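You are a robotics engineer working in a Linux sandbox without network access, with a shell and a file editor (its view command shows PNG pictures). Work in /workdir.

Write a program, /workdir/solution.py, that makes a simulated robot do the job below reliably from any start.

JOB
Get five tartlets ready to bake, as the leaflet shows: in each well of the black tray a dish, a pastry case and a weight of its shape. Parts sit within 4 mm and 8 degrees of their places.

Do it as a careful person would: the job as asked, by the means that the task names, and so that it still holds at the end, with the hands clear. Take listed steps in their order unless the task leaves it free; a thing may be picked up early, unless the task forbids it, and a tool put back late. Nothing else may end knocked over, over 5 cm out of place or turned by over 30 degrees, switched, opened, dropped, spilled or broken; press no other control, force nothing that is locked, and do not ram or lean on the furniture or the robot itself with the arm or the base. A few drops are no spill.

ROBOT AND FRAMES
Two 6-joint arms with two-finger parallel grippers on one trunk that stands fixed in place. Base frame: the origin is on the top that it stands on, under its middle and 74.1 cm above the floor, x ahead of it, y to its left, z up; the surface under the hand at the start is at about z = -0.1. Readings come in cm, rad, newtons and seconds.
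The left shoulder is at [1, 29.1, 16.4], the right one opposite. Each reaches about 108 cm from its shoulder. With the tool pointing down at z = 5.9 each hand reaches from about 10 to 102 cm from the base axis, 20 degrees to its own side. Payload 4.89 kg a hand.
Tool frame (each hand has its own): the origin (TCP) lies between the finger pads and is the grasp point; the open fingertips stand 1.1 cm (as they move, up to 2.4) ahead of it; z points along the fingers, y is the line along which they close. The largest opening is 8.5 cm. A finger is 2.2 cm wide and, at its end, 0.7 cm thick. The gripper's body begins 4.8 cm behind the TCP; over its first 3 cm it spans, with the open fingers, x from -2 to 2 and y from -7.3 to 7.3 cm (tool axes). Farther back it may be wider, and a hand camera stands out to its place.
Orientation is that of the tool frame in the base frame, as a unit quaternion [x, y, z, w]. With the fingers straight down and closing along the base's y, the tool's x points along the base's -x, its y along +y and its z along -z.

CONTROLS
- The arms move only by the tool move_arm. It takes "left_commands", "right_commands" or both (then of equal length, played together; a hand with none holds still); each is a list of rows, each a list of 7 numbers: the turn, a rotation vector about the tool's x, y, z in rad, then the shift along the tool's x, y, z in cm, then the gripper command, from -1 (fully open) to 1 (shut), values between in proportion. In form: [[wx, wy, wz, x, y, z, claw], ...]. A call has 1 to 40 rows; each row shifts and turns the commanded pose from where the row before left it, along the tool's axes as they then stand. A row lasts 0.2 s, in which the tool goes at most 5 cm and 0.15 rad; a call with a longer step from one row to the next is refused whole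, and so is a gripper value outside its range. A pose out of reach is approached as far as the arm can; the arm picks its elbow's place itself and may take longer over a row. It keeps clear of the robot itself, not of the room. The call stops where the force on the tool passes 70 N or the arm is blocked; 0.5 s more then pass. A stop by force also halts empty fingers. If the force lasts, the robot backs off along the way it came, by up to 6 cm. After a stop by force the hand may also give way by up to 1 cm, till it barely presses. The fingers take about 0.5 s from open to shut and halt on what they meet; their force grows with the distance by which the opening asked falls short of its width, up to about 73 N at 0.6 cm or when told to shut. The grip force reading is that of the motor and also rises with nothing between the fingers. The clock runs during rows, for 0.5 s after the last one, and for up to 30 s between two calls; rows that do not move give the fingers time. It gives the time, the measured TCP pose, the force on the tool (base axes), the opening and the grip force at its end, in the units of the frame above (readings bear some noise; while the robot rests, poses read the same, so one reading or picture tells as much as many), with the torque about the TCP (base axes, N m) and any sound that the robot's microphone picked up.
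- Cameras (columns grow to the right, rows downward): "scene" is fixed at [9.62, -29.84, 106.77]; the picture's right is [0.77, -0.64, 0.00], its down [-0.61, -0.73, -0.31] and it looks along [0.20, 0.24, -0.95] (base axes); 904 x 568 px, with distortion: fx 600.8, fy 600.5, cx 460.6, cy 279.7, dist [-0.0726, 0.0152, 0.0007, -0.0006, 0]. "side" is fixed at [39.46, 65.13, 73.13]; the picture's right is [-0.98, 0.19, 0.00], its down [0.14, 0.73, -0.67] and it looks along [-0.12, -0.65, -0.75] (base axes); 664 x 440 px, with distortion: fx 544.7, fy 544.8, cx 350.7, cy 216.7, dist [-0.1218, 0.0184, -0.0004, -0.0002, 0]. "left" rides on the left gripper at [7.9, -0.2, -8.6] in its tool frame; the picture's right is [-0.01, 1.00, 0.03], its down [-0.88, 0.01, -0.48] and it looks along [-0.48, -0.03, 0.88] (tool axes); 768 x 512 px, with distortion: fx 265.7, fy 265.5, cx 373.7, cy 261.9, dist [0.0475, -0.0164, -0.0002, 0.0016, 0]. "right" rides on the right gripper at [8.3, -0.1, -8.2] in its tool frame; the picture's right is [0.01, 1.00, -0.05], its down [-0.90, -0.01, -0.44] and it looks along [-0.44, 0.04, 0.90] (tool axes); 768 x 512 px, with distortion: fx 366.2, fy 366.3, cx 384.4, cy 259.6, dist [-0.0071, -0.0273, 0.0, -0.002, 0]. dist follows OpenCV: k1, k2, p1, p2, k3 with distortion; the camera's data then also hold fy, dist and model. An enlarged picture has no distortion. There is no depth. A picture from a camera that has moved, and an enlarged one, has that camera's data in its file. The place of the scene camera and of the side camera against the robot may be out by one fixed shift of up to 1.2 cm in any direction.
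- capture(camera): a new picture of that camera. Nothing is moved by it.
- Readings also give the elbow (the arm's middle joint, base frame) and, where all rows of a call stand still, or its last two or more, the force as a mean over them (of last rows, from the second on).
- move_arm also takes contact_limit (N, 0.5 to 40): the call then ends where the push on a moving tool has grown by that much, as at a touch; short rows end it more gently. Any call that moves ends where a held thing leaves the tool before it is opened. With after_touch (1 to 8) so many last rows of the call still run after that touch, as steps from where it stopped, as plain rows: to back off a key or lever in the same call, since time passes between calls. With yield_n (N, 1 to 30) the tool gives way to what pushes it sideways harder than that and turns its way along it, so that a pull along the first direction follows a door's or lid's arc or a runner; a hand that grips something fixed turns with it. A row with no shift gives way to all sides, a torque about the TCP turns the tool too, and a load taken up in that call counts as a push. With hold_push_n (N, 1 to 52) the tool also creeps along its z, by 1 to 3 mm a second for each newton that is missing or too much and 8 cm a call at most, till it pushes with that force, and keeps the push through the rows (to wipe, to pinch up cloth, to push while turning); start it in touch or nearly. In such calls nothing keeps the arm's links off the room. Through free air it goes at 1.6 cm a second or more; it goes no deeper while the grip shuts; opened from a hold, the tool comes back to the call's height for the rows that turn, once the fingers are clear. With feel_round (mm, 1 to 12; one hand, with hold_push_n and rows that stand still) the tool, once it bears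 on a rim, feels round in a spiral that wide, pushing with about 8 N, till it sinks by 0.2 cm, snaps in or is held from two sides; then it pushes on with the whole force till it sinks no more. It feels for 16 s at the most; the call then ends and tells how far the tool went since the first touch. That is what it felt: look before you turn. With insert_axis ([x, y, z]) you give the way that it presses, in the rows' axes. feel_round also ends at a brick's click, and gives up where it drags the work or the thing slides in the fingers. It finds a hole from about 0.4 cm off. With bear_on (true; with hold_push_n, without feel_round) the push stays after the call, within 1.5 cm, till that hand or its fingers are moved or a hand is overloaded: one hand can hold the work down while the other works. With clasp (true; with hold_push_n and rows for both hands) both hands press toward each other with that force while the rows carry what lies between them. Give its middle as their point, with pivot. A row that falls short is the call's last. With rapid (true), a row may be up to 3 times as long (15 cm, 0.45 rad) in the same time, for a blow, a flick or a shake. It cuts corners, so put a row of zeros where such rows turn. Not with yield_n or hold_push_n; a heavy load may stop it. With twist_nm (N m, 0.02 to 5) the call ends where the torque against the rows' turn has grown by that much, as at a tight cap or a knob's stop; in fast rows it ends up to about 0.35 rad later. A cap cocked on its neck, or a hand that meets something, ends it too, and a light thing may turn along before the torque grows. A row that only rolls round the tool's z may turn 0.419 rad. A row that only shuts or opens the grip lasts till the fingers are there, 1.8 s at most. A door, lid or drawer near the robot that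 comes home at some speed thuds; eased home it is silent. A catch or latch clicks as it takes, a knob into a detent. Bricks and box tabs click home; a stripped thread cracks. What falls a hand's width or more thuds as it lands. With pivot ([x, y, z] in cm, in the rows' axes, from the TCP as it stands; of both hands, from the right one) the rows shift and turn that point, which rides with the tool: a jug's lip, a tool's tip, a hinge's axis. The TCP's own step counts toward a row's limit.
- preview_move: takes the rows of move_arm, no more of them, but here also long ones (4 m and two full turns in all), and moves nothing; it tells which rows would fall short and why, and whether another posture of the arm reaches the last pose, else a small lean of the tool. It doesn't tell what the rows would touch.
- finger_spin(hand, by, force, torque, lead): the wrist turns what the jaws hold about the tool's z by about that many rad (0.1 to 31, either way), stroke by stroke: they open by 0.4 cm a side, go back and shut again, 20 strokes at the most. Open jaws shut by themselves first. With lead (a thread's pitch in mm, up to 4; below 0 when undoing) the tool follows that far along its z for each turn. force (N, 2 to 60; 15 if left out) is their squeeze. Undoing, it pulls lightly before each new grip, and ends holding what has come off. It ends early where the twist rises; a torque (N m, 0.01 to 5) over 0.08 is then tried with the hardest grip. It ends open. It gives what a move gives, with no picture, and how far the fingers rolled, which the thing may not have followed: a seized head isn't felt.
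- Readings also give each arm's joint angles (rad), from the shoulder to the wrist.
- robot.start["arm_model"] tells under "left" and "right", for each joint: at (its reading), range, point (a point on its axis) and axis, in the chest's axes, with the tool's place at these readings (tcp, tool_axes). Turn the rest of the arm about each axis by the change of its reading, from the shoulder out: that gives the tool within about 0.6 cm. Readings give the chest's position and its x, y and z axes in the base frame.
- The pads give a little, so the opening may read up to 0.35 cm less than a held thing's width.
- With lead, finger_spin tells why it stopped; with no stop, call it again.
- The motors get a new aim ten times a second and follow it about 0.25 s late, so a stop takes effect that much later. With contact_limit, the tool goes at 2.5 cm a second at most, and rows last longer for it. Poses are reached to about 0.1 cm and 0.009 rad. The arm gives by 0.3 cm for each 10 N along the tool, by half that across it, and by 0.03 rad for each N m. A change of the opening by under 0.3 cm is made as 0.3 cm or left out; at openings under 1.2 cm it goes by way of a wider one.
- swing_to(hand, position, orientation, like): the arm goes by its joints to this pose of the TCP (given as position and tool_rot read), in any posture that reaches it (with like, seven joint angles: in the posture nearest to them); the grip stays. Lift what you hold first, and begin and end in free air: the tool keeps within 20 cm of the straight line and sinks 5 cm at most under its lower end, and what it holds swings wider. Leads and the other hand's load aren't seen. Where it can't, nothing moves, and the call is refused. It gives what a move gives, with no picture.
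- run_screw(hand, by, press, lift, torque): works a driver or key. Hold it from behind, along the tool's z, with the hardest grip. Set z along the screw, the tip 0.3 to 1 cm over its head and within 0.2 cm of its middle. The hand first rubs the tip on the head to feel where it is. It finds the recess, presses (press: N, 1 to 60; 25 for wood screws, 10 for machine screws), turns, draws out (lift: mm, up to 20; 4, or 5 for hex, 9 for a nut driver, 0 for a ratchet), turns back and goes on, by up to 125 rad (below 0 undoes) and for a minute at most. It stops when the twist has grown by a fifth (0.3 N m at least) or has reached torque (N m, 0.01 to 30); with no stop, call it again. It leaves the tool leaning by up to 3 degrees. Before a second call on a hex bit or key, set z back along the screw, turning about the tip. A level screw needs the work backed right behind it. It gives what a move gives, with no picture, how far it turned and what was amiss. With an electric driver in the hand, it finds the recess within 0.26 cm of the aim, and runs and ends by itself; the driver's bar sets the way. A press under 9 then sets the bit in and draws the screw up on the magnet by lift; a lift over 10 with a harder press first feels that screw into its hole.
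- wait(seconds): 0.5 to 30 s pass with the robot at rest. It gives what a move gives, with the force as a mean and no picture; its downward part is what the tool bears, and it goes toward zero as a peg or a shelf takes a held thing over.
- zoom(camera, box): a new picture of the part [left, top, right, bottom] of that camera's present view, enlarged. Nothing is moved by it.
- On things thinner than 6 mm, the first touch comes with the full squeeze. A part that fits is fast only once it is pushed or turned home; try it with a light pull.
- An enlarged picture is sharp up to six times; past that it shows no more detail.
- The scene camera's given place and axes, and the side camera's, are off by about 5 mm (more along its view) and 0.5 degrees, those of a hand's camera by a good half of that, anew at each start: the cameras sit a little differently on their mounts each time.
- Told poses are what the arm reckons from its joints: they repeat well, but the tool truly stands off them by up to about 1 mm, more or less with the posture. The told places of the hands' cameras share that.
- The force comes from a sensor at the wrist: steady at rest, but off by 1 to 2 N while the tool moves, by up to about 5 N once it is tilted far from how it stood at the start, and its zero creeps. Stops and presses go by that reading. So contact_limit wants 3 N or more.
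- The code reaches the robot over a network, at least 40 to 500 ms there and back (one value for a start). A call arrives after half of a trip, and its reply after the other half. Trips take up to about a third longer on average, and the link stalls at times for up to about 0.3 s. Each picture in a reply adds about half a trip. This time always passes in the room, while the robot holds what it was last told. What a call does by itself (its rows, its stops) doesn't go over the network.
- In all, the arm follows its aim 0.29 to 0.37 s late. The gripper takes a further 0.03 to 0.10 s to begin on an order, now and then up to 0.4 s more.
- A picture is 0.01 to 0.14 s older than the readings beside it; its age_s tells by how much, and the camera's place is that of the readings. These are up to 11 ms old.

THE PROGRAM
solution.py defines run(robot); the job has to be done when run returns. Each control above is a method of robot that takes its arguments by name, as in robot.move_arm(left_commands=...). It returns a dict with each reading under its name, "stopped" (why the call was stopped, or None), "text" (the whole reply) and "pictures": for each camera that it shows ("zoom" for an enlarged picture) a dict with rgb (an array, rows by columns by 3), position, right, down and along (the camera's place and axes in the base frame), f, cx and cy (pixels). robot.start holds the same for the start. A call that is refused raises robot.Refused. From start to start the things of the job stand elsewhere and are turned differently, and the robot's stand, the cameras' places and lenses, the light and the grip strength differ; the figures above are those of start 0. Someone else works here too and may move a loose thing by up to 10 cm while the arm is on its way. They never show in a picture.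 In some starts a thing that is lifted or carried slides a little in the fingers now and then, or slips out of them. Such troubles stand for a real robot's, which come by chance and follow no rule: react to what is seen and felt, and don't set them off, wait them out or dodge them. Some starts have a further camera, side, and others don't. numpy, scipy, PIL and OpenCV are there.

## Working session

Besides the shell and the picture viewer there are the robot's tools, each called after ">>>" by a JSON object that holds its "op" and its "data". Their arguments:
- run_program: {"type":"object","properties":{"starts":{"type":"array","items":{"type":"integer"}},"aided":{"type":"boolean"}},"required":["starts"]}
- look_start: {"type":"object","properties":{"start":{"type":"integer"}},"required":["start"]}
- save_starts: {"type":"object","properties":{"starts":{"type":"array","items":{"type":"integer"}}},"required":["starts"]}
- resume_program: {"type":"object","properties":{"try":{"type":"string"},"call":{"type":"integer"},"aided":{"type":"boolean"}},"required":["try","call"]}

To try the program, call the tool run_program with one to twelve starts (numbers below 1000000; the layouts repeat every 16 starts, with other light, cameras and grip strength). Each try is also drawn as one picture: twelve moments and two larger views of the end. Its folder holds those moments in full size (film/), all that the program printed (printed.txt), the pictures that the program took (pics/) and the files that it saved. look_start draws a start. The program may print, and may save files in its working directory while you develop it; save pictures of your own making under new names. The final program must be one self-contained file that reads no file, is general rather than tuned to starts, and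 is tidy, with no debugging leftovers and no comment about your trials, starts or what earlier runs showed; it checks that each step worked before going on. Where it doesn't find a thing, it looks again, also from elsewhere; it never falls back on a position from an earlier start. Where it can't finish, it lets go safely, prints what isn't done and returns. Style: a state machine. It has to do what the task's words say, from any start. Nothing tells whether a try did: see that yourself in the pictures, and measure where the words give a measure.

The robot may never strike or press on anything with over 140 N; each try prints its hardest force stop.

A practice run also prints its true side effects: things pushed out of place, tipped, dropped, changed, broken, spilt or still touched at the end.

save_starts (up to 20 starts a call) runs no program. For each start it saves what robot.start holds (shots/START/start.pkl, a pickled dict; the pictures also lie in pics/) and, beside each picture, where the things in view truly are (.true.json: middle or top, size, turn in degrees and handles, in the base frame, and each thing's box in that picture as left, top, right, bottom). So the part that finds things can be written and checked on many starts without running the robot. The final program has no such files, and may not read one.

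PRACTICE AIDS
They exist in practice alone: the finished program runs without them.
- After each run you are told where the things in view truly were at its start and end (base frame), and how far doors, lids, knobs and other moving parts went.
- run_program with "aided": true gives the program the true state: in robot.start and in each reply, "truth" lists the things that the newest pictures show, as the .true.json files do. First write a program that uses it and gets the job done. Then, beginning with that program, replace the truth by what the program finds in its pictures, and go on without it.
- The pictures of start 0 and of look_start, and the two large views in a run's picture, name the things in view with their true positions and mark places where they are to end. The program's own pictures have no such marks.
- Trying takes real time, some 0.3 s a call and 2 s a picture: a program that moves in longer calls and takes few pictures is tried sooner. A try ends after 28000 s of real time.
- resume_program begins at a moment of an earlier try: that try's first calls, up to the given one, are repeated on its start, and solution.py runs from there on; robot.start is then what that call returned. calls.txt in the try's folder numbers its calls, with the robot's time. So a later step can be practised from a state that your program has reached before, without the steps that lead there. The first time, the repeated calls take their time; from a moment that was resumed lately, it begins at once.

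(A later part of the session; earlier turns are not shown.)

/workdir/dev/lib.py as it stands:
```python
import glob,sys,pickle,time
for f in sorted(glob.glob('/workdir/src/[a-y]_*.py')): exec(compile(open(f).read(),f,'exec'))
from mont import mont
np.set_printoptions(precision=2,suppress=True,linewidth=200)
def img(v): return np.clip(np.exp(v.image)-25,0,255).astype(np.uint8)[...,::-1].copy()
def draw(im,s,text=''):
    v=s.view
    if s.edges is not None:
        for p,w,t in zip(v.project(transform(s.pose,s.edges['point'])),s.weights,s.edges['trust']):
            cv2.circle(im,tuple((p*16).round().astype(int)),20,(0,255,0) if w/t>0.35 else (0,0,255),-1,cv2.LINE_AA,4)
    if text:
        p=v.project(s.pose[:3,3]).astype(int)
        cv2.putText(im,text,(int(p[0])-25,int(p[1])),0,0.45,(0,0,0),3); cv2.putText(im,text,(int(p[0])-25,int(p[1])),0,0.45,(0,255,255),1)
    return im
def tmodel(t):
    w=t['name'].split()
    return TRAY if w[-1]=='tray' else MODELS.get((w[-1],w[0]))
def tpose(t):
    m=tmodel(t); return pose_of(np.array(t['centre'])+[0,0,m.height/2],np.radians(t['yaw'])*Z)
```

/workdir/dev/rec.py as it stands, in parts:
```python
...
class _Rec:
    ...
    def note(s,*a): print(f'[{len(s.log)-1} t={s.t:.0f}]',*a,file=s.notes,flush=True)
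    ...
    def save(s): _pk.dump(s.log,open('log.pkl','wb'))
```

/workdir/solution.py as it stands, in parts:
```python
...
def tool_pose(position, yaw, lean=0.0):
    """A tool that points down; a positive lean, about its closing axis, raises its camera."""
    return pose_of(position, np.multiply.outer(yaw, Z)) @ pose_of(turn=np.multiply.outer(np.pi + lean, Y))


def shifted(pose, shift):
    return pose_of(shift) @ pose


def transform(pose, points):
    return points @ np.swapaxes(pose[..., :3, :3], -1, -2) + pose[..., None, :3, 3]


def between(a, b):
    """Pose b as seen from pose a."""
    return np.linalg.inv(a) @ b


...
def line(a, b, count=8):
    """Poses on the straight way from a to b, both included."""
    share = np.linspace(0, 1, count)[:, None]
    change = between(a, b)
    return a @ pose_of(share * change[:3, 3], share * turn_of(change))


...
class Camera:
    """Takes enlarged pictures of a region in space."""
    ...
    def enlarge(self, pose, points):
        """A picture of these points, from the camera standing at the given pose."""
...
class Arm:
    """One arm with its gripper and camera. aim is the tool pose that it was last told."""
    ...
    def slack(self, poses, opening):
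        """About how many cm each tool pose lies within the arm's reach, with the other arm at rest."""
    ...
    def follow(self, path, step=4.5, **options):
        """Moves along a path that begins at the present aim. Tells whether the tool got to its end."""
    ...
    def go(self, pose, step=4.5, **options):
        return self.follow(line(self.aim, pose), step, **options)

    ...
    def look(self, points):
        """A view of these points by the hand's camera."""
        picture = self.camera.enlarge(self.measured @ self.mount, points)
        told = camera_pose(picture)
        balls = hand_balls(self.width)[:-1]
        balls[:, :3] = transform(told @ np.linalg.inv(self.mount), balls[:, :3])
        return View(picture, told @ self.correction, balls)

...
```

View /workdir/dev/a.png

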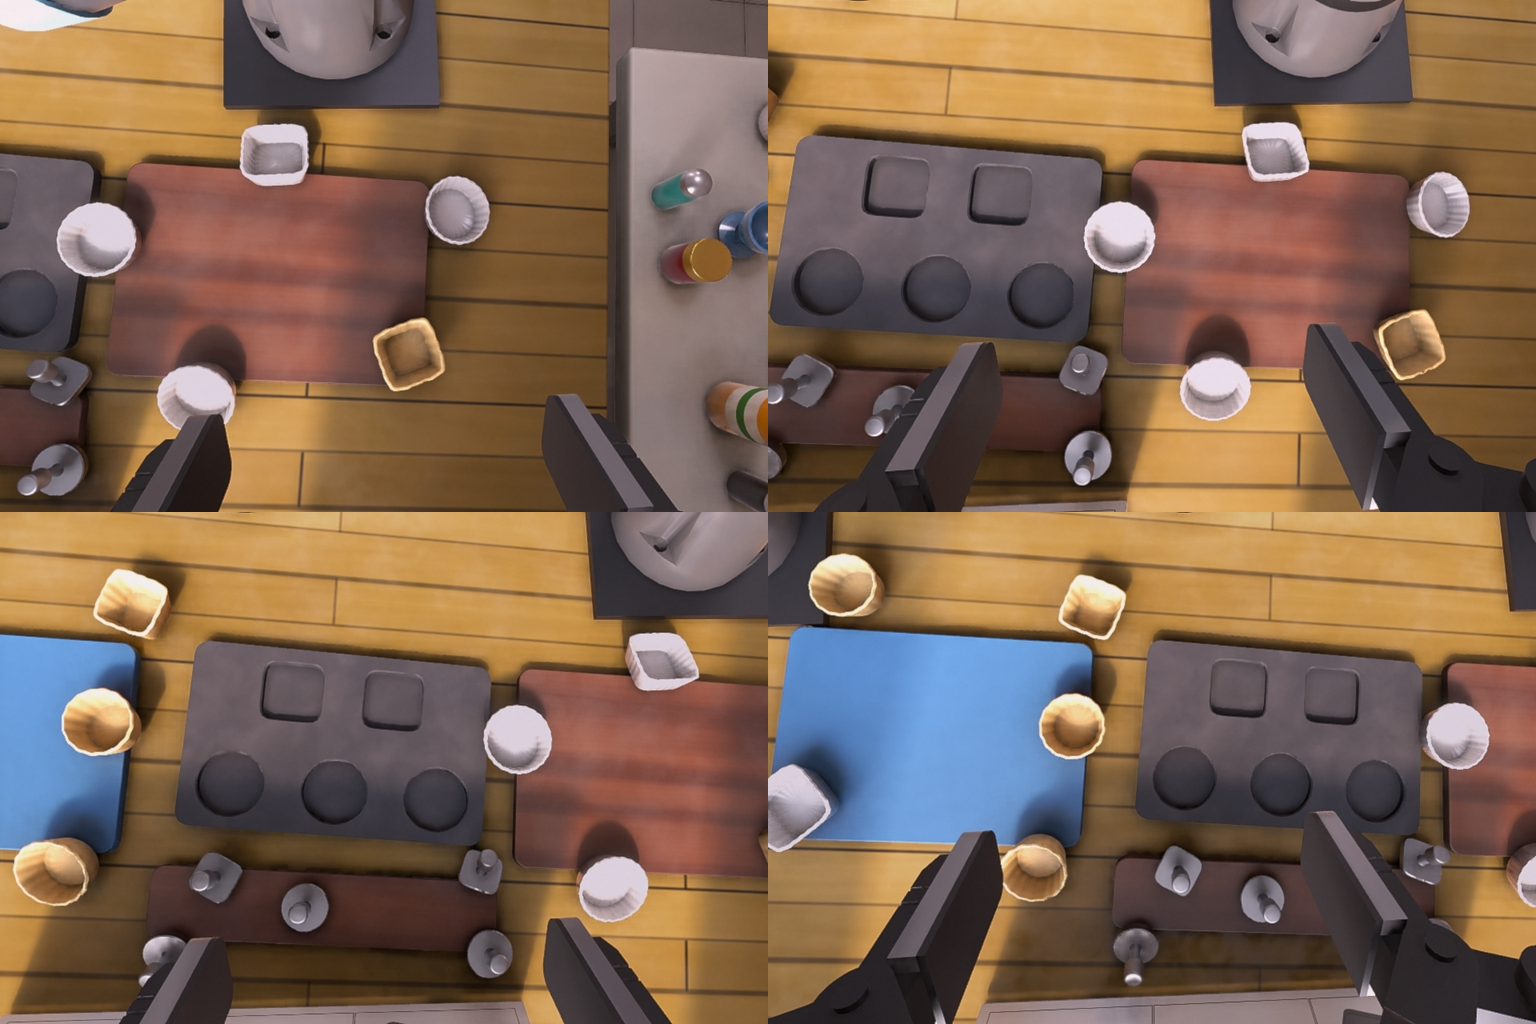

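View /workdir/dev/b.png

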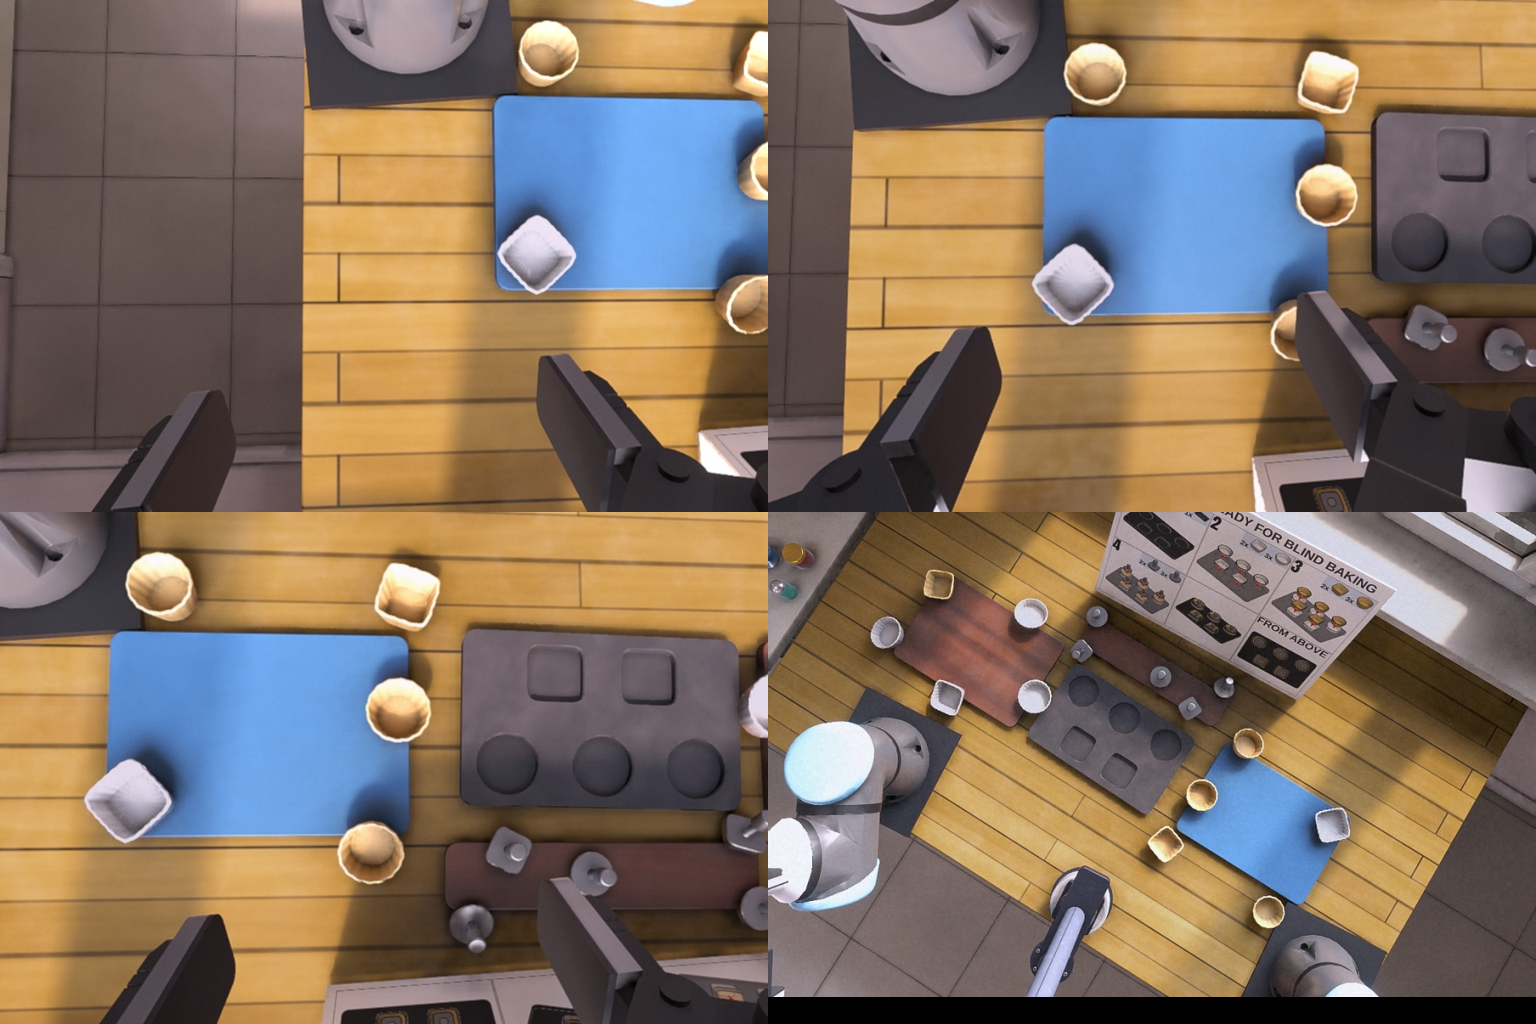

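View /workdir/dev/c.png

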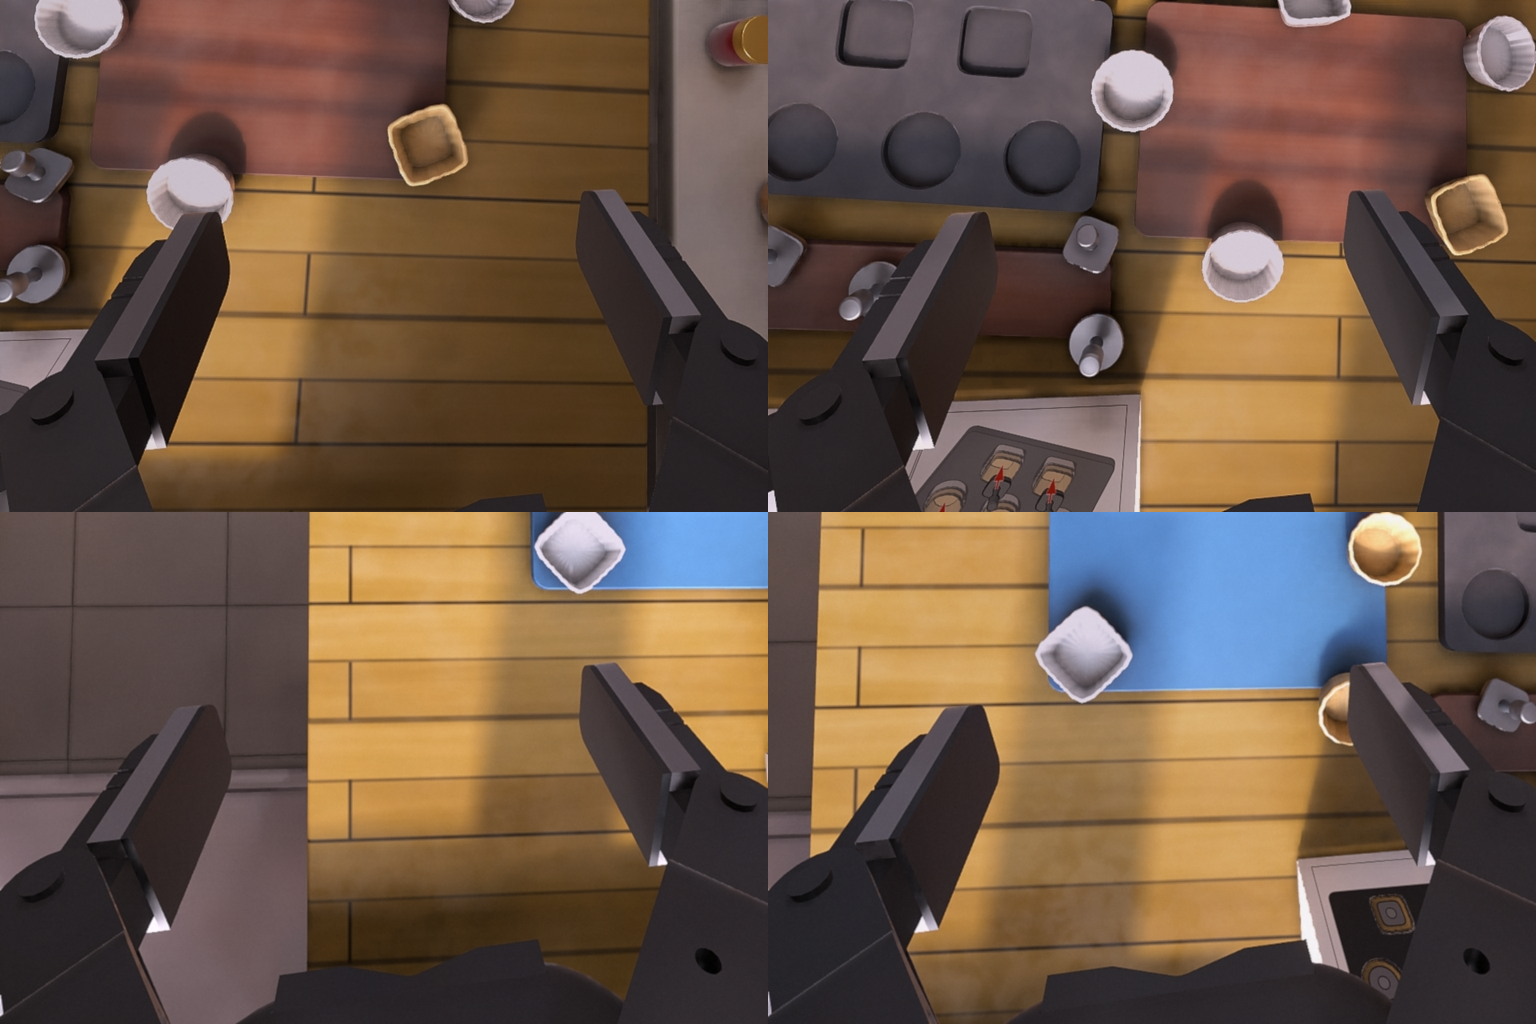

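```bash
cd /workdir && cat > dev/exp5.py <<'E'
def run(robot):
    R=_Rec(robot)
    arms=[Arm(R,'left'),Arm(R,'right')]; arms[0].other,arms[1].other=arms[1],arms[0]
    tray=[t for t in R.truth if t['name'].endswith('tray')][0]['centre']
    for a in arms:
        up=shifted(a.aim,(0,0,36-a.aim[2,3]))
        path=np.r_[line(a.aim,up),line(up,a.ready_pose)]
        if a.name=='right': path=np.r_[path,line(a.ready_pose,a.rest_pose)]
        R.note(a.follow(path),a.slack(path,8.5).min())
    for a in arms:
        if a.name=='right': R.note(a.go(a.ready_pose))
        for x,y in ((37,42),(36,24),(39,6)):
            y*=-a.inward
            p=tool_pose((x,y,27),0.0,0.45)
            R.note(a.go(p),between(p,a.measured)[:3,3])
            R.tag='survey'; a.look(np.array([[xx,y+dy,0] for xx in (6,52) for dy in (-20,20)]))
            if x!=36:
                R.tag='pads'; a.look(transform(a.measured,np.array([[1.1,yy,zz] for yy in (-5.8,5.8) for zz in (-3.2,2.5)])))
        for yaw in (0,-1.3*a.inward):
            p=tool_pose((tray[0],tray[1],8),yaw,0.1)
            sl=a.slack(line(a.aim,p),8.5).min()
            R.note(sl,sl>0 and a.go(p),between(p,a.measured)[:3,3])
            R.tag='low'; a.look(np.array([[tray[0]+dx,tray[1]+dy,0] for dx in (-14,14) for dy in (-14,14)]))
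        R.note(a.follow(np.r_[line(a.aim,a.ready_pose),line(a.ready_pose,a.rest_pose)]))
    R.tag='scene'; c=Camera(R,'scene'); c.enlarge(c.first_pose,np.array([[xx,dy,0] for xx in (6,50) for dy in (-55,55)]))
    R.save()
E
cat src/[a-d]_*.py dev/rec.py dev/exp5.py > solution.py; cat dev/t1.py dev/mont.py; python3 -c "
import pickle
L=pickle.load(open('runs/006_start12/log.pkl','rb'))
for i,l in enumerate(L[:8]): print(i,l['call'],l.get('tag'),list(l['pics']))
print(L[4]['pics']); print(L[4]['reply']['truth'][:3])"; head -12 runs/006_start12/calls.txt | cut -c1-150
```

```text
from lib import *
L=pickle.load(open('../runs/003_start16/log.pkl','rb'))
ims=[]
for i,l in enumerate(L):
    if 'dist' in l['pic']: continue
    v=View(l['pic'],camera_pose(l['pic'])); im=img(v)
    for t in l['truth']:
        m=tmodel(t); p=tpose(t); t0=time.time()
        s=match(v,m,p,spread(0.5,0.5,0.1 if m is not TRAY else 0.01,0.1),1.0)
        if s.visible>0.6 or (m is TRAY and s.visible>0.2):
            draw(im,s); R=Rotation.from_quat(l['st'][l['cam']+'_tool_rot']).as_matrix()
            print(i,l['cam'],l['tag'],m.name,round(s.score,2),round(s.visible,2),(s.pose-p)[:3,3]@R,np.degrees([tilt_of(s.pose),wrap(yaw_of(s.pose)-yaw_of(p))]),round(time.time()-t0,3))
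    ims.append(im)
cv2.imwrite('a.png',mont([ims[i] for i in (0,3,5,7,8,9,10,13,14)],3,600))
import sys,cv2,numpy as np
def mont(ims,cols=2,w=768):
    out=[]
    for i in ims:
        if isinstance(i,str): i=cv2.imread(i)
        out.append(cv2.resize(i,(w,int(i.shape[0]*w/i.shape[1])),interpolation=cv2.INTER_AREA))
    h=max(i.shape[0] for i in out)
    out=[np.pad(i,((0,h-i.shape[0]),(0,0),(0,0))) for i in out]
    while len(out)%cols: out.append(out[0]*0)
    return np.vstack([np.hstack(out[k:k+cols]) for k in range(0,len(out),cols)])
if __name__=='__main__':
    cv2.imwrite(sys.argv[1],mont(sys.argv[4:],int(sys.argv[2]),int(sys.argv[3])))
0 start None ['scene', 'right', 'left', 'side']
1 move_arm  []
2 move_arm  []
3 move_arm  []
4 zoom survey ['zoom']
5 zoom pads ['zoom']
6 move_arm pads []
7 zoom survey ['zoom']
{'zoom': {'position': array([34.26, 46.12, 38.05]), 'right': array([0.0416, 0.997 , 0.0646]), 'down': array([ 0.9952, -0.0357, -0.0915]), 'along': array([-0.089 ,  0.0681, -0.9937]), 'f': 437.6, 'cx': 413.3, 'cy': 267.1, 'age_s': 0.086}}
[{'name': 'tartlet tray', 'centre': [27.5, 8.1, -0.1], 'size': [26.0, 16.0, 1.1], 'yaw': -96.0, 'tilt': 0, 'foot_top_z': [-0.7, 0.4]}, {'name': 'round tartlet dish', 'centre': [40.7, 31.0, 1.0], 'size': [5.9, 5.9, 2.0], 'yaw': 20.0, 'tilt': 18, 'foot_top_z': [-1.1, 3.1]}, {'name': 'round pastry case', 'centre': [37.2, -13.8, 1.2], 'size': [5.4, 5.4, 2.4], 'yaw': 170.0, 'tilt': 20, 'foot_top_z': [-1.0, 3.3]}]
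1 3.0 s move_arm
2 7.9 s move_arm
3 10.4 s move_arm
4 10.6 s zoom
5 10.9 s zoom
6 13.3 s move_arm
7 13.6 s zoom
8 13.9 s zoom
9 16.1 s move_arm
10 16.3 s zoom
11 18.7 s move_arm
12 18.9 s zoom
```

>>> {"op": "run_program", "data": {"starts": [33,34,35,36,37,39,42,43,45,46], "aided": true}}

```text
start 33: the program ran to its end; ended at 53 s after 30 calls; force stops 0; side effects: none; picture: runs/007_start33/film.png
truly, at the start (base frame, cm): tartlet tray middle [19.0, -10.2, 0.1], turned 111.0 degrees; round tartlet dish middle [32.5, 15.4, 1.6], turned 180.0 degrees; round pastry case middle [39.6, -39.8, 1.8], turned 83.0 degrees; round pastry weight middle [38.9, 5.4, 2.5], turned -62.0 degrees; round tartlet dish middle [22.1, 36.3, 0.6], turned -78.0 degrees; round pastry case middle [22.5, -46.9, 0.8], turned 55.0 degrees; round pastry weight middle [42.5, -6.3, 2.5], turned -19.0 degrees; round tartlet dish middle [19.5, 6.6, 1.6], turned 16.0 degrees; round pastry case middle [17.6, -31.4, 0.8], turned -145.0 degrees; round pastry weight middle [38.9, -19.2, 2.0], turned -87.0 degrees; square tartlet dish middle [32.6, 25.3, 1.6], turned -19.0 degrees; square pastry case middle [43.7, -47.9, 1.8], turned -61.0 degrees; square pastry weight middle [40.1, -1.2, 2.5], turned -76.0 degrees; square tartlet dish middle [11.8, 19.6, 0.6], turned 131.0 degrees; square pastry case middle [27.9, -40.5, 1.8], turned 107.0 degrees; square pastry weight middle [41.8, -14.4, 2.5], turned 153.0 degrees
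truly, at the end (base frame, cm): tartlet tray middle [19.0, -10.2, 0.1], turned 111.0 degrees; round tartlet dish middle [32.5, 15.4, 1.6], turned 180.0 degrees; round pastry case middle [39.6, -39.8, 1.8], turned 83.0 degrees; round pastry weight middle [38.9, 5.4, 2.5], turned -62.0 degrees; round tartlet dish middle [22.1, 36.3, 0.6], turned -78.0 degrees; round pastry case middle [22.5, -46.9, 0.8], turned 55.0 degrees; round pastry weight middle [42.5, -6.3, 2.5], turned -19.0 degrees; round tartlet dish middle [19.5, 6.6, 1.6], turned 16.0 degrees; round pastry case middle [17.6, -31.4, 0.8], turned -145.0 degrees; round pastry weight middle [38.9, -19.2, 2.0], turned -87.0 degrees; square tartlet dish middle [32.6, 25.3, 1.6], turned -19.0 degrees; square pastry case middle [43.7, -47.9, 1.8], turned -61.0 degrees; square pastry weight middle [40.1, -1.2, 2.5], turned -76.0 degrees; square tartlet dish middle [11.8, 19.6, 0.6], turned 131.0 degrees; square pastry case middle [27.9, -40.5, 1.8], turned 107.0 degrees; square pastry weight middle [41.8, -14.4, 2.5], turned 153.0 degrees

start 34: the program ran to its end; ended at 49 s after 30 calls; force stops 0; side effects: none; picture: runs/007_start34/film.png
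truly, at the start (base frame, cm): tartlet tray middle [26.5, -9.8, 0.3], turned -84.0 degrees; round tartlet dish middle [29.8, 10.6, 1.7], turned -117.0 degrees; round pastry case middle [29.1, -53.6, 1.5], turned -56.0 degrees; round pastry weight middle [38.1, 2.5, 2.6], turned -17.0 degrees; round tartlet dish middle [38.2, -48.9, 1.7], turned 64.0 degrees; round pastry case middle [19.1, -45.2, 0.9], turned 4.0 degrees; round pastry weight middle [41.5, -10.7, 2.6], turned 148.0 degrees; round tartlet dish middle [11.9, 4.0, 0.7], turned -123.0 degrees; round pastry case middle [18.6, -25.6, 1.4], turned -128.0 degrees; round pastry weight middle [42.1, -22.2, 2.6], turned -147.0 degrees; square tartlet dish middle [33.7, 26.0, 1.6], turned -11.0 degrees; square pastry case middle [16.6, 28.2, 1.9], turned 164.0 degrees; square pastry weight middle [39.7, -3.5, 2.6], turned -122.0 degrees; square tartlet dish middle [23.1, 22.5, 1.7], turned -29.0 degrees; square pastry case middle [26.1, -36.9, 1.9], turned -112.0 degrees; square pastry weight middle [42.0, -16.9, 2.6], turned 58.0 degrees
truly, at the end (base frame, cm): tartlet tray middle [26.5, -9.8, 0.3], turned -84.0 degrees; round tartlet dish middle [29.8, 10.6, 1.7], turned -117.0 degrees; round pastry case middle [29.1, -53.6, 1.5], turned -56.0 degrees; round pastry weight middle [38.1, 2.5, 2.6], turned -17.0 degrees; round tartlet dish middle [38.2, -48.9, 1.7], turned 64.0 degrees; round pastry case middle [19.1, -45.2, 0.9], turned 4.0 degrees; round pastry weight middle [41.5, -10.7, 2.6], turned 148.0 degrees; round tartlet dish middle [11.9, 4.0, 0.7], turned -123.0 degrees; round pastry case middle [18.6, -25.6, 1.4], turned -128.0 degrees; round pastry weight middle [42.1, -22.2, 2.6], turned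 -147.0 degrees; square tartlet dish middle [33.7, 26.0, 1.6], turned -11.0 degrees; square pastry case middle [16.6, 28.2, 1.9], turned 164.0 degrees; square pastry weight middle [39.7, -3.5, 2.6], turned -122.0 degrees; square tartlet dish middle [23.1, 22.5, 1.7], turned -29.0 degrees; square pastry case middle [26.1, -36.9, 1.9], turned -112.0 degrees; square pastry weight middle [42.0, -16.9, 2.6], turned 58.0 degrees

start 35: the program ran to its end; ended at 47 s after 30 calls; force stops 0; side effects: none; picture: runs/007_start35/film.png
truly, at the start (base frame, cm): tartlet tray middle [18.3, -0.2, 0.2], turned -86.0 degrees; round tartlet dish middle [21.9, -40.8, 1.7], turned -18.0 degrees; round pastry case middle [25.1, -30.7, 1.9], turned 68.0 degrees; round pastry weight middle [43.2, -10.9, 2.6], turned -9.0 degrees; round tartlet dish middle [26.8, 43.1, 1.4], turned 37.0 degrees; round pastry case middle [26.3, 18.1, 1.9], turned -99.0 degrees; round pastry weight middle [40.6, -5.8, 2.6], turned 97.0 degrees; round tartlet dish middle [32.4, -21.9, 1.7], turned 30.0 degrees; round pastry case middle [21.2, -21.3, 1.9], turned -48.0 degrees; round pastry weight middle [44.7, -15.8, 2.6], turned 152.0 degrees; square tartlet dish middle [40.4, 31.7, 1.7], turned -19.0 degrees; square pastry case middle [35.4, -41.3, 1.9], turned 170.0 degrees; square pastry weight middle [42.3, 1.7, 2.6], turned -85.0 degrees; square tartlet dish middle [21.5, 28.5, 0.7], turned 93.0 degrees; square pastry case middle [37.7, 15.7, 1.9], turned 55.0 degrees; square pastry weight middle [40.4, 9.4, 2.6], turned -29.0 degrees
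truly, at the end (base frame, cm): tartlet tray middle [18.3, -0.2, 0.2], turned -86.0 degrees; round tartlet dish middle [21.9, -40.8, 1.7], turned -18.0 degrees; round pastry case middle [25.1, -30.7, 1.9], turned 68.0 degrees; round pastry weight middle [43.2, -10.9, 2.6], turned -9.0 degrees; round tartlet dish middle [26.8, 43.1, 1.4], turned 37.0 degrees; round pastry case middle [26.3, 18.1, 1.9], turned -99.0 degrees; round pastry weight middle [40.6, -5.8, 2.6], turned 97.0 degrees; round tartlet dish middle [32.4, -21.9, 1.7], turned 30.0 degrees; round pastry case middle [21.2, -21.3, 1.9], turned -48.0 degrees; round pastry weight middle [44.7, -15.8, 2.6], turned 152.0 degrees; square tartlet dish middle [40.4, 31.7, 1.7], turned -19.0 degrees; square pastry case middle [35.4, -41.3, 1.9], turned 170.0 degrees; square pastry weight middle [42.3, 1.7, 2.6], turned -85.0 degrees; square tartlet dish middle [21.5, 28.5, 0.7], turned 93.0 degrees; square pastry case middle [37.7, 15.7, 1.9], turned 55.0 degrees; square pastry weight middle [40.4, 9.4, 2.6], turned -29.0 degrees

start 36: the program ran to its end; ended at 48 s after 30 calls; force stops 0; side effects: none; picture: runs/007_start36/film.png
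truly, at the start (base frame, cm): tartlet tray middle [25.2, 3.2, -0.3], turned -94.0 degrees; round tartlet dish middle [28.4, -17.3, 1.1], turned 15.0 degrees; round pastry case middle [33.8, 24.7, 1.3], turned 152.0 degrees; round pastry weight middle [40.7, 16.3, 2.0], turned -137.0 degrees; round tartlet dish middle [23.8, 48.8, 0.7], turned 48.0 degrees; round pastry case middle [34.5, 43.6, 1.3], turned 42.0 degrees; round pastry weight middle [38.7, 1.8, 2.0], turned 42.0 degrees; round tartlet dish middle [15.9, 27.3, 0.1], turned 125.0 degrees; round pastry case middle [18.6, -9.4, 1.4], turned -137.0 degrees; round pastry weight middle [39.6, -10.4, 2.0], turned -125.0 degrees; square tartlet dish middle [34.6, -35.1, 1.1], turned -159.0 degrees; square pastry case middle [20.7, -32.1, 1.3], turned 133.0 degrees; square pastry weight middle [40.2, 7.6, 2.0], turned 56.0 degrees; square tartlet dish middle [16.5, 38.3, 0.1], turned -83.0 degrees; square pastry case middle [10.7, -26.1, 0.3], turned 7.0 degrees; square pastry weight middle [37.6, -2.8, 2.0], turned -88.0 degrees
truly, at the end (base frame, cm): tartlet tray middle [25.2, 3.2, -0.3], turned -94.0 degrees; round tartlet dish middle [28.4, -17.3, 1.1], turned 15.0 degrees; round pastry case middle [33.8, 24.7, 1.3], turned 152.0 degrees; round pastry weight middle [40.7, 16.3, 2.0], turned -137.0 degrees; round tartlet dish middle [23.8, 48.8, 0.7], turned 48.0 degrees; round pastry case middle [34.5, 43.6, 1.3], turned 42.0 degrees; round pastry weight middle [38.7, 1.8, 2.0], turned 42.0 degrees; round tartlet dish middle [15.9, 27.3, 0.1], turned 125.0 degrees; round pastry case middle [18.6, -9.4, 1.4], turned -137.0 degrees; round pastry weight middle [39.6, -10.4, 2.0], turned -125.0 degrees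; square tartlet dish middle [34.6, -35.1, 1.1], turned -159.0 degrees; square pastry case middle [20.7, -32.1, 1.3], turned 133.0 degrees; square pastry weight middle [40.2, 7.6, 2.0], turned 56.0 degrees; square tartlet dish middle [16.5, 38.3, 0.1], turned -83.0 degrees; square pastry case middle [10.7, -26.1, 0.3], turned 7.0 degrees; square pastry weight middle [37.6, -2.8, 2.0], turned -88.0 degrees

start 37: the program ran to its end; ended at 48 s after 30 calls; force stops 0; side effects: none; picture: runs/007_start37/film.png
truly, at the start (base frame, cm): tartlet tray middle [22.5, 0.9, 0.1], turned -93.0 degrees; round tartlet dish middle [30.1, -29.4, 1.5], turned 108.0 degrees; round pastry case middle [32.7, 28.9, 1.7], turned 79.0 degrees; round pastry weight middle [40.7, 14.7, 2.4], turned 165.0 degrees; round tartlet dish middle [22.9, 44.0, 1.1], turned -48.0 degrees; round pastry case middle [18.4, -30.2, 1.7], turned 164.0 degrees; round pastry weight middle [41.6, 8.3, 2.4], turned 38.0 degrees; round tartlet dish middle [21.2, 16.4, 1.5], turned 73.0 degrees; round pastry case middle [12.1, -26.7, 0.7], turned -102.0 degrees; round pastry weight middle [40.5, -11.1, 2.4], turned -135.0 degrees; square tartlet dish middle [31.2, -17.4, 1.5], turned 111.0 degrees; square pastry case middle [26.9, 23.9, 1.7], turned 147.0 degrees; square pastry weight middle [41.9, 1.3, 2.4], turned 67.0 degrees; square tartlet dish middle [33.3, 38.6, 1.5], turned 90.0 degrees; square pastry case middle [15.7, -16.7, 1.3], turned 53.0 degrees; square pastry weight middle [40.0, -5.5, 2.4], turned 26.0 degrees
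truly, at the end (base frame, cm): tartlet tray middle [22.5, 0.9, 0.1], turned -93.0 degrees; round tartlet dish middle [30.1, -29.4, 1.5], turned 108.0 degrees; round pastry case middle [32.7, 28.9, 1.7], turned 79.0 degrees; round pastry weight middle [40.7, 14.7, 2.4], turned 165.0 degrees; round tartlet dish middle [22.9, 44.0, 1.1], turned -48.0 degrees; round pastry case middle [18.4, -30.2, 1.7], turned 164.0 degrees; round pastry weight middle [41.6, 8.3, 2.4], turned 38.0 degrees; round tartlet dish middle [21.2, 16.4, 1.5], turned 73.0 degrees; round pastry case middle [12.1, -26.7, 0.7], turned -102.0 degrees; round pastry weight middle [40.5, -11.1, 2.4], turned -135.0 degrees; square tartlet dish middle [31.2, -17.4, 1.5], turned 111.0 degrees; square pastry case middle [26.9, 23.9, 1.7], turned 147.0 degrees; square pastry weight middle [41.9, 1.3, 2.4], turned 67.0 degrees; square tartlet dish middle [33.3, 38.6, 1.5], turned 90.0 degrees; square pastry case middle [15.7, -16.7, 1.3], turned 53.0 degrees; square pastry weight middle [40.0, -5.5, 2.4], turned 26.0 degrees

start 39: the program ran to its end; ended at 51 s after 30 calls; force stops 0; side effects: none; picture: runs/007_start39/film.png
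truly, at the start (base frame, cm): tartlet tray middle [27.4, 1.1, -0.4], turned -90.0 degrees; round tartlet dish middle [37.5, 28.9, 1.0], turned 105.0 degrees; round pastry case middle [19.3, 43.1, 1.2], turned -69.0 degrees; round pastry weight middle [41.2, 11.3, 1.9], turned -56.0 degrees; round tartlet dish middle [21.8, -38.9, 1.0], turned -179.0 degrees; round pastry case middle [32.4, -26.7, 1.2], turned 92.0 degrees; round pastry weight middle [43.8, -1.0, 1.9], turned 117.0 degrees; round tartlet dish middle [20.1, 22.6, 0.6], turned -22.0 degrees; round pastry case middle [14.2, -22.3, 0.2], turned -91.0 degrees; round pastry weight middle [44.2, -14.2, 1.9], turned 123.0 degrees; square tartlet dish middle [31.6, 41.4, 1.0], turned -100.0 degrees; square pastry case middle [34.3, -38.7, 1.2], turned -129.0 degrees; square pastry weight middle [39.7, 4.7, 1.9], turned -98.0 degrees; square tartlet dish middle [26.0, 31.6, 1.0], turned 4.0 degrees; square pastry case middle [21.7, -13.7, 0.8], turned 125.0 degrees; square pastry weight middle [41.3, -9.7, 1.9], turned -95.0 degrees
truly, at the end (base frame, cm): tartlet tray middle [27.4, 1.1, -0.4], turned -90.0 degrees; round tartlet dish middle [37.5, 28.9, 1.0], turned 105.0 degrees; round pastry case middle [19.3, 43.1, 1.2], turned -69.0 degrees; round pastry weight middle [41.2, 11.3, 1.9], turned -56.0 degrees; round tartlet dish middle [21.8, -38.9, 1.0], turned -179.0 degrees; round pastry case middle [32.4, -26.7, 1.2], turned 92.0 degrees; round pastry weight middle [43.8, -1.0, 1.9], turned 117.0 degrees; round tartlet dish middle [20.1, 22.6, 0.6], turned -22.0 degrees; round pastry case middle [14.2, -22.3, 0.2], turned -91.0 degrees; round pastry weight middle [44.2, -14.2, 1.9], turned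 123.0 degrees; square tartlet dish middle [31.6, 41.4, 1.0], turned -100.0 degrees; square pastry case middle [34.3, -38.7, 1.2], turned -129.0 degrees; square pastry weight middle [39.7, 4.7, 1.9], turned -98.0 degrees; square tartlet dish middle [26.0, 31.6, 1.0], turned 4.0 degrees; square pastry case middle [21.7, -13.7, 0.8], turned 125.0 degrees; square pastry weight middle [41.3, -9.7, 1.9], turned -95.0 degrees

start 42: the program ran to its end; ended at 49 s after 30 calls; force stops 0; side effects: none; picture: runs/007_start42/film.png
truly, at the start (base frame, cm): tartlet tray middle [22.0, 0.4, 0.5], turned -92.0 degrees; round tartlet dish middle [30.3, 28.1, 2.0], turned 43.0 degrees; round pastry case middle [31.2, -20.6, 2.2], turned 106.0 degrees; round pastry weight middle [39.8, 15.1, 1.9], turned 22.0 degrees; round tartlet dish middle [25.7, 41.6, 2.0], turned -113.0 degrees; round pastry case middle [10.7, -19.6, 1.2], turned 57.0 degrees; round pastry weight middle [39.7, -6.9, 2.9], turned -8.0 degrees; round tartlet dish middle [15.6, 19.9, 1.0], turned 61.0 degrees; round pastry case middle [19.1, -17.5, 2.2], turned -156.0 degrees; round pastry weight middle [37.9, -12.1, 2.9], turned -154.0 degrees; square tartlet dish middle [34.3, 41.7, 2.0], turned 0.0 degrees; square pastry case middle [33.8, -29.6, 2.2], turned -47.0 degrees; square pastry weight middle [35.1, 6.6, 2.9], turned -47.0 degrees; square tartlet dish middle [15.7, 29.8, 1.6], turned -21.0 degrees; square pastry case middle [18.1, -38.0, 2.2], turned 103.0 degrees; square pastry weight middle [38.2, -1.5, 2.9], turned 143.0 degrees
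truly, at the end (base frame, cm): tartlet tray middle [22.0, 0.4, 0.5], turned -92.0 degrees; round tartlet dish middle [30.3, 28.1, 2.0], turned 43.0 degrees; round pastry case middle [31.2, -20.6, 2.2], turned 106.0 degrees; round pastry weight middle [39.8, 15.1, 1.9], turned 22.0 degrees; round tartlet dish middle [25.7, 41.6, 2.0], turned -113.0 degrees; round pastry case middle [10.7, -19.6, 1.2], turned 57.0 degrees; round pastry weight middle [39.7, -6.9, 2.9], turned -8.0 degrees; round tartlet dish middle [15.6, 19.9, 1.0], turned 61.0 degrees; round pastry case middle [19.1, -17.5, 2.2], turned -156.0 degrees; round pastry weight middle [37.9, -12.1, 2.9], turned -154.0 degrees; square tartlet dish middle [34.3, 41.7, 2.0], turned 0.0 degrees; square pastry case middle [33.8, -29.6, 2.2], turned -47.0 degrees; square pastry weight middle [35.1, 6.6, 2.9], turned -47.0 degrees; square tartlet dish middle [15.7, 29.8, 1.6], turned -21.0 degrees; square pastry case middle [18.1, -38.0, 2.2], turned 103.0 degrees; square pastry weight middle [38.2, -1.5, 2.9], turned 143.0 degrees

start 43: the program ran to its end; ended at 59 s after 30 calls; force stops 0; side effects: none; picture: runs/007_start43/film.png
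truly, at the start (base frame, cm): tartlet tray middle [25.1, 5.8, -0.1], turned -104.0 degrees; round tartlet dish middle [31.4, 42.1, 1.4], turned 96.0 degrees; round pastry case middle [37.0, 27.1, 1.6], turned -24.0 degrees; round pastry weight middle [39.7, 16.1, 1.8], turned -127.0 degrees; round tartlet dish middle [28.6, 47.2, 1.4], turned 110.0 degrees; round pastry case middle [32.6, -32.4, 1.6], turned 31.0 degrees; round pastry weight middle [43.7, 12.3, 2.3], turned 84.0 degrees; round tartlet dish middle [33.2, -14.4, 1.4], turned -3.0 degrees; round pastry case middle [13.3, -25.8, 0.6], turned -85.0 degrees; round pastry weight middle [41.0, -7.9, 2.3], turned -125.0 degrees; square tartlet dish middle [25.2, -35.6, 1.4], turned -43.0 degrees; square pastry case middle [39.8, 41.3, 1.6], turned 168.0 degrees; square pastry weight middle [41.7, 5.3, 2.3], turned -53.0 degrees; square tartlet dish middle [19.4, 37.0, 0.4], turned 44.0 degrees; square pastry case middle [13.8, -14.6, 0.6], turned -67.0 degrees; square pastry weight middle [41.3, -0.8, 2.3], turned -145.0 degrees
truly, at the end (base frame, cm): tartlet tray middle [25.1, 5.8, -0.1], turned -104.0 degrees; round tartlet dish middle [31.4, 42.1, 1.4], turned 96.0 degrees; round pastry case middle [37.0, 27.1, 1.6], turned -24.0 degrees; round pastry weight middle [39.7, 16.1, 1.8], turned -127.0 degrees; round tartlet dish middle [28.6, 47.2, 1.4], turned 110.0 degrees; round pastry case middle [32.6, -32.4, 1.6], turned 31.0 degrees; round pastry weight middle [43.7, 12.3, 2.3], turned 84.0 degrees; round tartlet dish middle [33.2, -14.4, 1.4], turned -3.0 degrees; round pastry case middle [13.3, -25.8, 0.6], turned -85.0 degrees; round pastry weight middle [41.0, -7.9, 2.3], turned -125.0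 degrees; square tartlet dish middle [25.2, -35.6, 1.4], turned -43.0 degrees; square pastry case middle [39.8, 41.3, 1.6], turned 168.0 degrees; square pastry weight middle [41.7, 5.3, 2.3], turned -53.0 degrees; square tartlet dish middle [19.4, 37.0, 0.4], turned 44.0 degrees; square pastry case middle [13.8, -14.6, 0.6], turned -67.0 degrees; square pastry weight middle [41.3, -0.8, 2.3], turned -145.0 degrees

start 45: the program ran to its end; ended at 51 s after 30 calls; force stops 0; side effects: none; picture: runs/007_start45/film.png
truly, at the start (base frame, cm): tartlet tray middle [24.5, 6.3, 0.1], turned -91.0 degrees; round tartlet dish middle [32.3, -33.0, 1.6], turned 114.0 degrees; round pastry case middle [23.0, 23.9, 1.8], turned -136.0 degrees; round pastry weight middle [42.9, -4.6, 2.5], turned -71.0 degrees; round tartlet dish middle [21.8, 51.0, 0.6], turned -47.0 degrees; round pastry case middle [22.0, -24.5, 1.8], turned 31.0 degrees; round pastry weight middle [42.1, 3.1, 2.5], turned 147.0 degrees; round tartlet dish middle [31.8, -12.8, 1.6], turned 10.0 degrees; round pastry case middle [14.4, -11.9, 0.8], turned -88.0 degrees; round pastry weight middle [44.9, -9.8, 2.5], turned 168.0 degrees; square tartlet dish middle [38.7, 46.7, 1.2], turned 37.0 degrees; square pastry case middle [20.2, 35.4, 1.8], turned 32.0 degrees; square pastry weight middle [37.8, 12.9, 2.5], turned -155.0 degrees; square tartlet dish middle [37.2, 36.0, 1.6], turned 38.0 degrees; square pastry case middle [13.6, -25.7, 0.8], turned 178.0 degrees; square pastry weight middle [39.7, 17.2, 2.5], turned -167.0 degrees
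truly, at the end (base frame, cm): tartlet tray middle [24.5, 6.3, 0.1], turned -91.0 degrees; round tartlet dish middle [32.3, -33.0, 1.6], turned 114.0 degrees; round pastry case middle [23.0, 23.9, 1.8], turned -136.0 degrees; round pastry weight middle [42.9, -4.6, 2.5], turned -71.0 degrees; round tartlet dish middle [21.8, 51.0, 0.6], turned -47.0 degrees; round pastry case middle [22.0, -24.5, 1.8], turned 31.0 degrees; round pastry weight middle [42.1, 3.1, 2.5], turned 147.0 degrees; round tartlet dish middle [31.8, -12.8, 1.6], turned 10.0 degrees; round pastry case middle [14.4, -11.9, 0.8], turned -88.0 degrees; round pastry weight middle [44.9, -9.8, 2.5], turned 168.0 degrees; square tartlet dish middle [38.7, 46.7, 1.2], turned 37.0 degrees; square pastry case middle [20.2, 35.4, 1.8], turned 32.0 degrees; square pastry weight middle [37.8, 12.9, 2.5], turned -155.0 degrees; square tartlet dish middle [37.2, 36.0, 1.6], turned 38.0 degrees; square pastry case middle [13.6, -25.7, 0.8], turned 178.0 degrees; square pastry weight middle [39.7, 17.2, 2.5], turned -167.0 degrees

start 46: the program ran to its end; ended at 50 s after 30 calls; force stops 0; side effects: none; picture: runs/007_start46/film.png
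truly, at the start (base frame, cm): tartlet tray middle [29.3, 4.7, 0.4], turned -84.0 degrees; round tartlet dish middle [34.2, 40.5, 1.8], turned 101.0 degrees; round pastry case middle [39.0, -19.0, 2.0], turned 159.0 degrees; round pastry weight middle [41.0, 18.6, 2.7], turned -146.0 degrees; round tartlet dish middle [20.0, 40.3, 1.8], turned 113.0 degrees; round pastry case middle [27.1, -25.9, 2.0], turned -30.0 degrees; round pastry weight middle [41.1, 13.8, 2.7], turned -114.0 degrees; round tartlet dish middle [25.4, 16.9, 1.9], turned -113.0 degrees; round pastry case middle [24.9, -13.6, 2.0], turned 160.0 degrees; round pastry weight middle [44.2, -2.3, 2.7], turned -30.0 degrees; square tartlet dish middle [25.8, 44.3, 1.8], turned -89.0 degrees; square pastry case middle [34.7, -30.0, 2.0], turned -5.0 degrees; square pastry weight middle [42.5, 3.6, 2.7], turned -37.0 degrees; square tartlet dish middle [33.1, 28.1, 1.8], turned -74.0 degrees; square pastry case middle [15.8, -25.0, 1.0], turned 176.0 degrees; square pastry weight middle [47.6, -6.6, 2.7], turned 81.0 degrees
truly, at the end (base frame, cm): tartlet tray middle [29.3, 4.7, 0.4], turned -84.0 degrees; round tartlet dish middle [34.2, 40.5, 1.8], turned 101.0 degrees; round pastry case middle [39.0, -19.0, 2.0], turned 159.0 degrees; round pastry weight middle [41.0, 18.6, 2.7], turned -146.0 degrees; round tartlet dish middle [20.0, 40.3, 1.8], turned 113.0 degrees; round pastry case middle [27.1, -25.9, 2.0], turned -30.0 degrees; round pastry weight middle [41.1, 13.8, 2.7], turned -114.0 degrees; round tartlet dish middle [25.4, 16.9, 1.9], turned -113.0 degrees; round pastry case middle [24.9, -13.6, 2.0], turned 160.0 degrees; round pastry weight middle [44.2, -2.3, 2.7], turned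 -30.0 degrees; square tartlet dish middle [25.8, 44.3, 1.8], turned -89.0 degrees; square pastry case middle [34.7, -30.0, 2.0], turned -5.0 degrees; square pastry weight middle [42.5, 3.6, 2.7], turned -37.0 degrees; square tartlet dish middle [33.1, 28.1, 1.8], turned -74.0 degrees; square pastry case middle [15.8, -25.0, 1.0], turned 176.0 degrees; square pastry weight middle [47.6, -6.6, 2.7], turned 81.0 degrees
```

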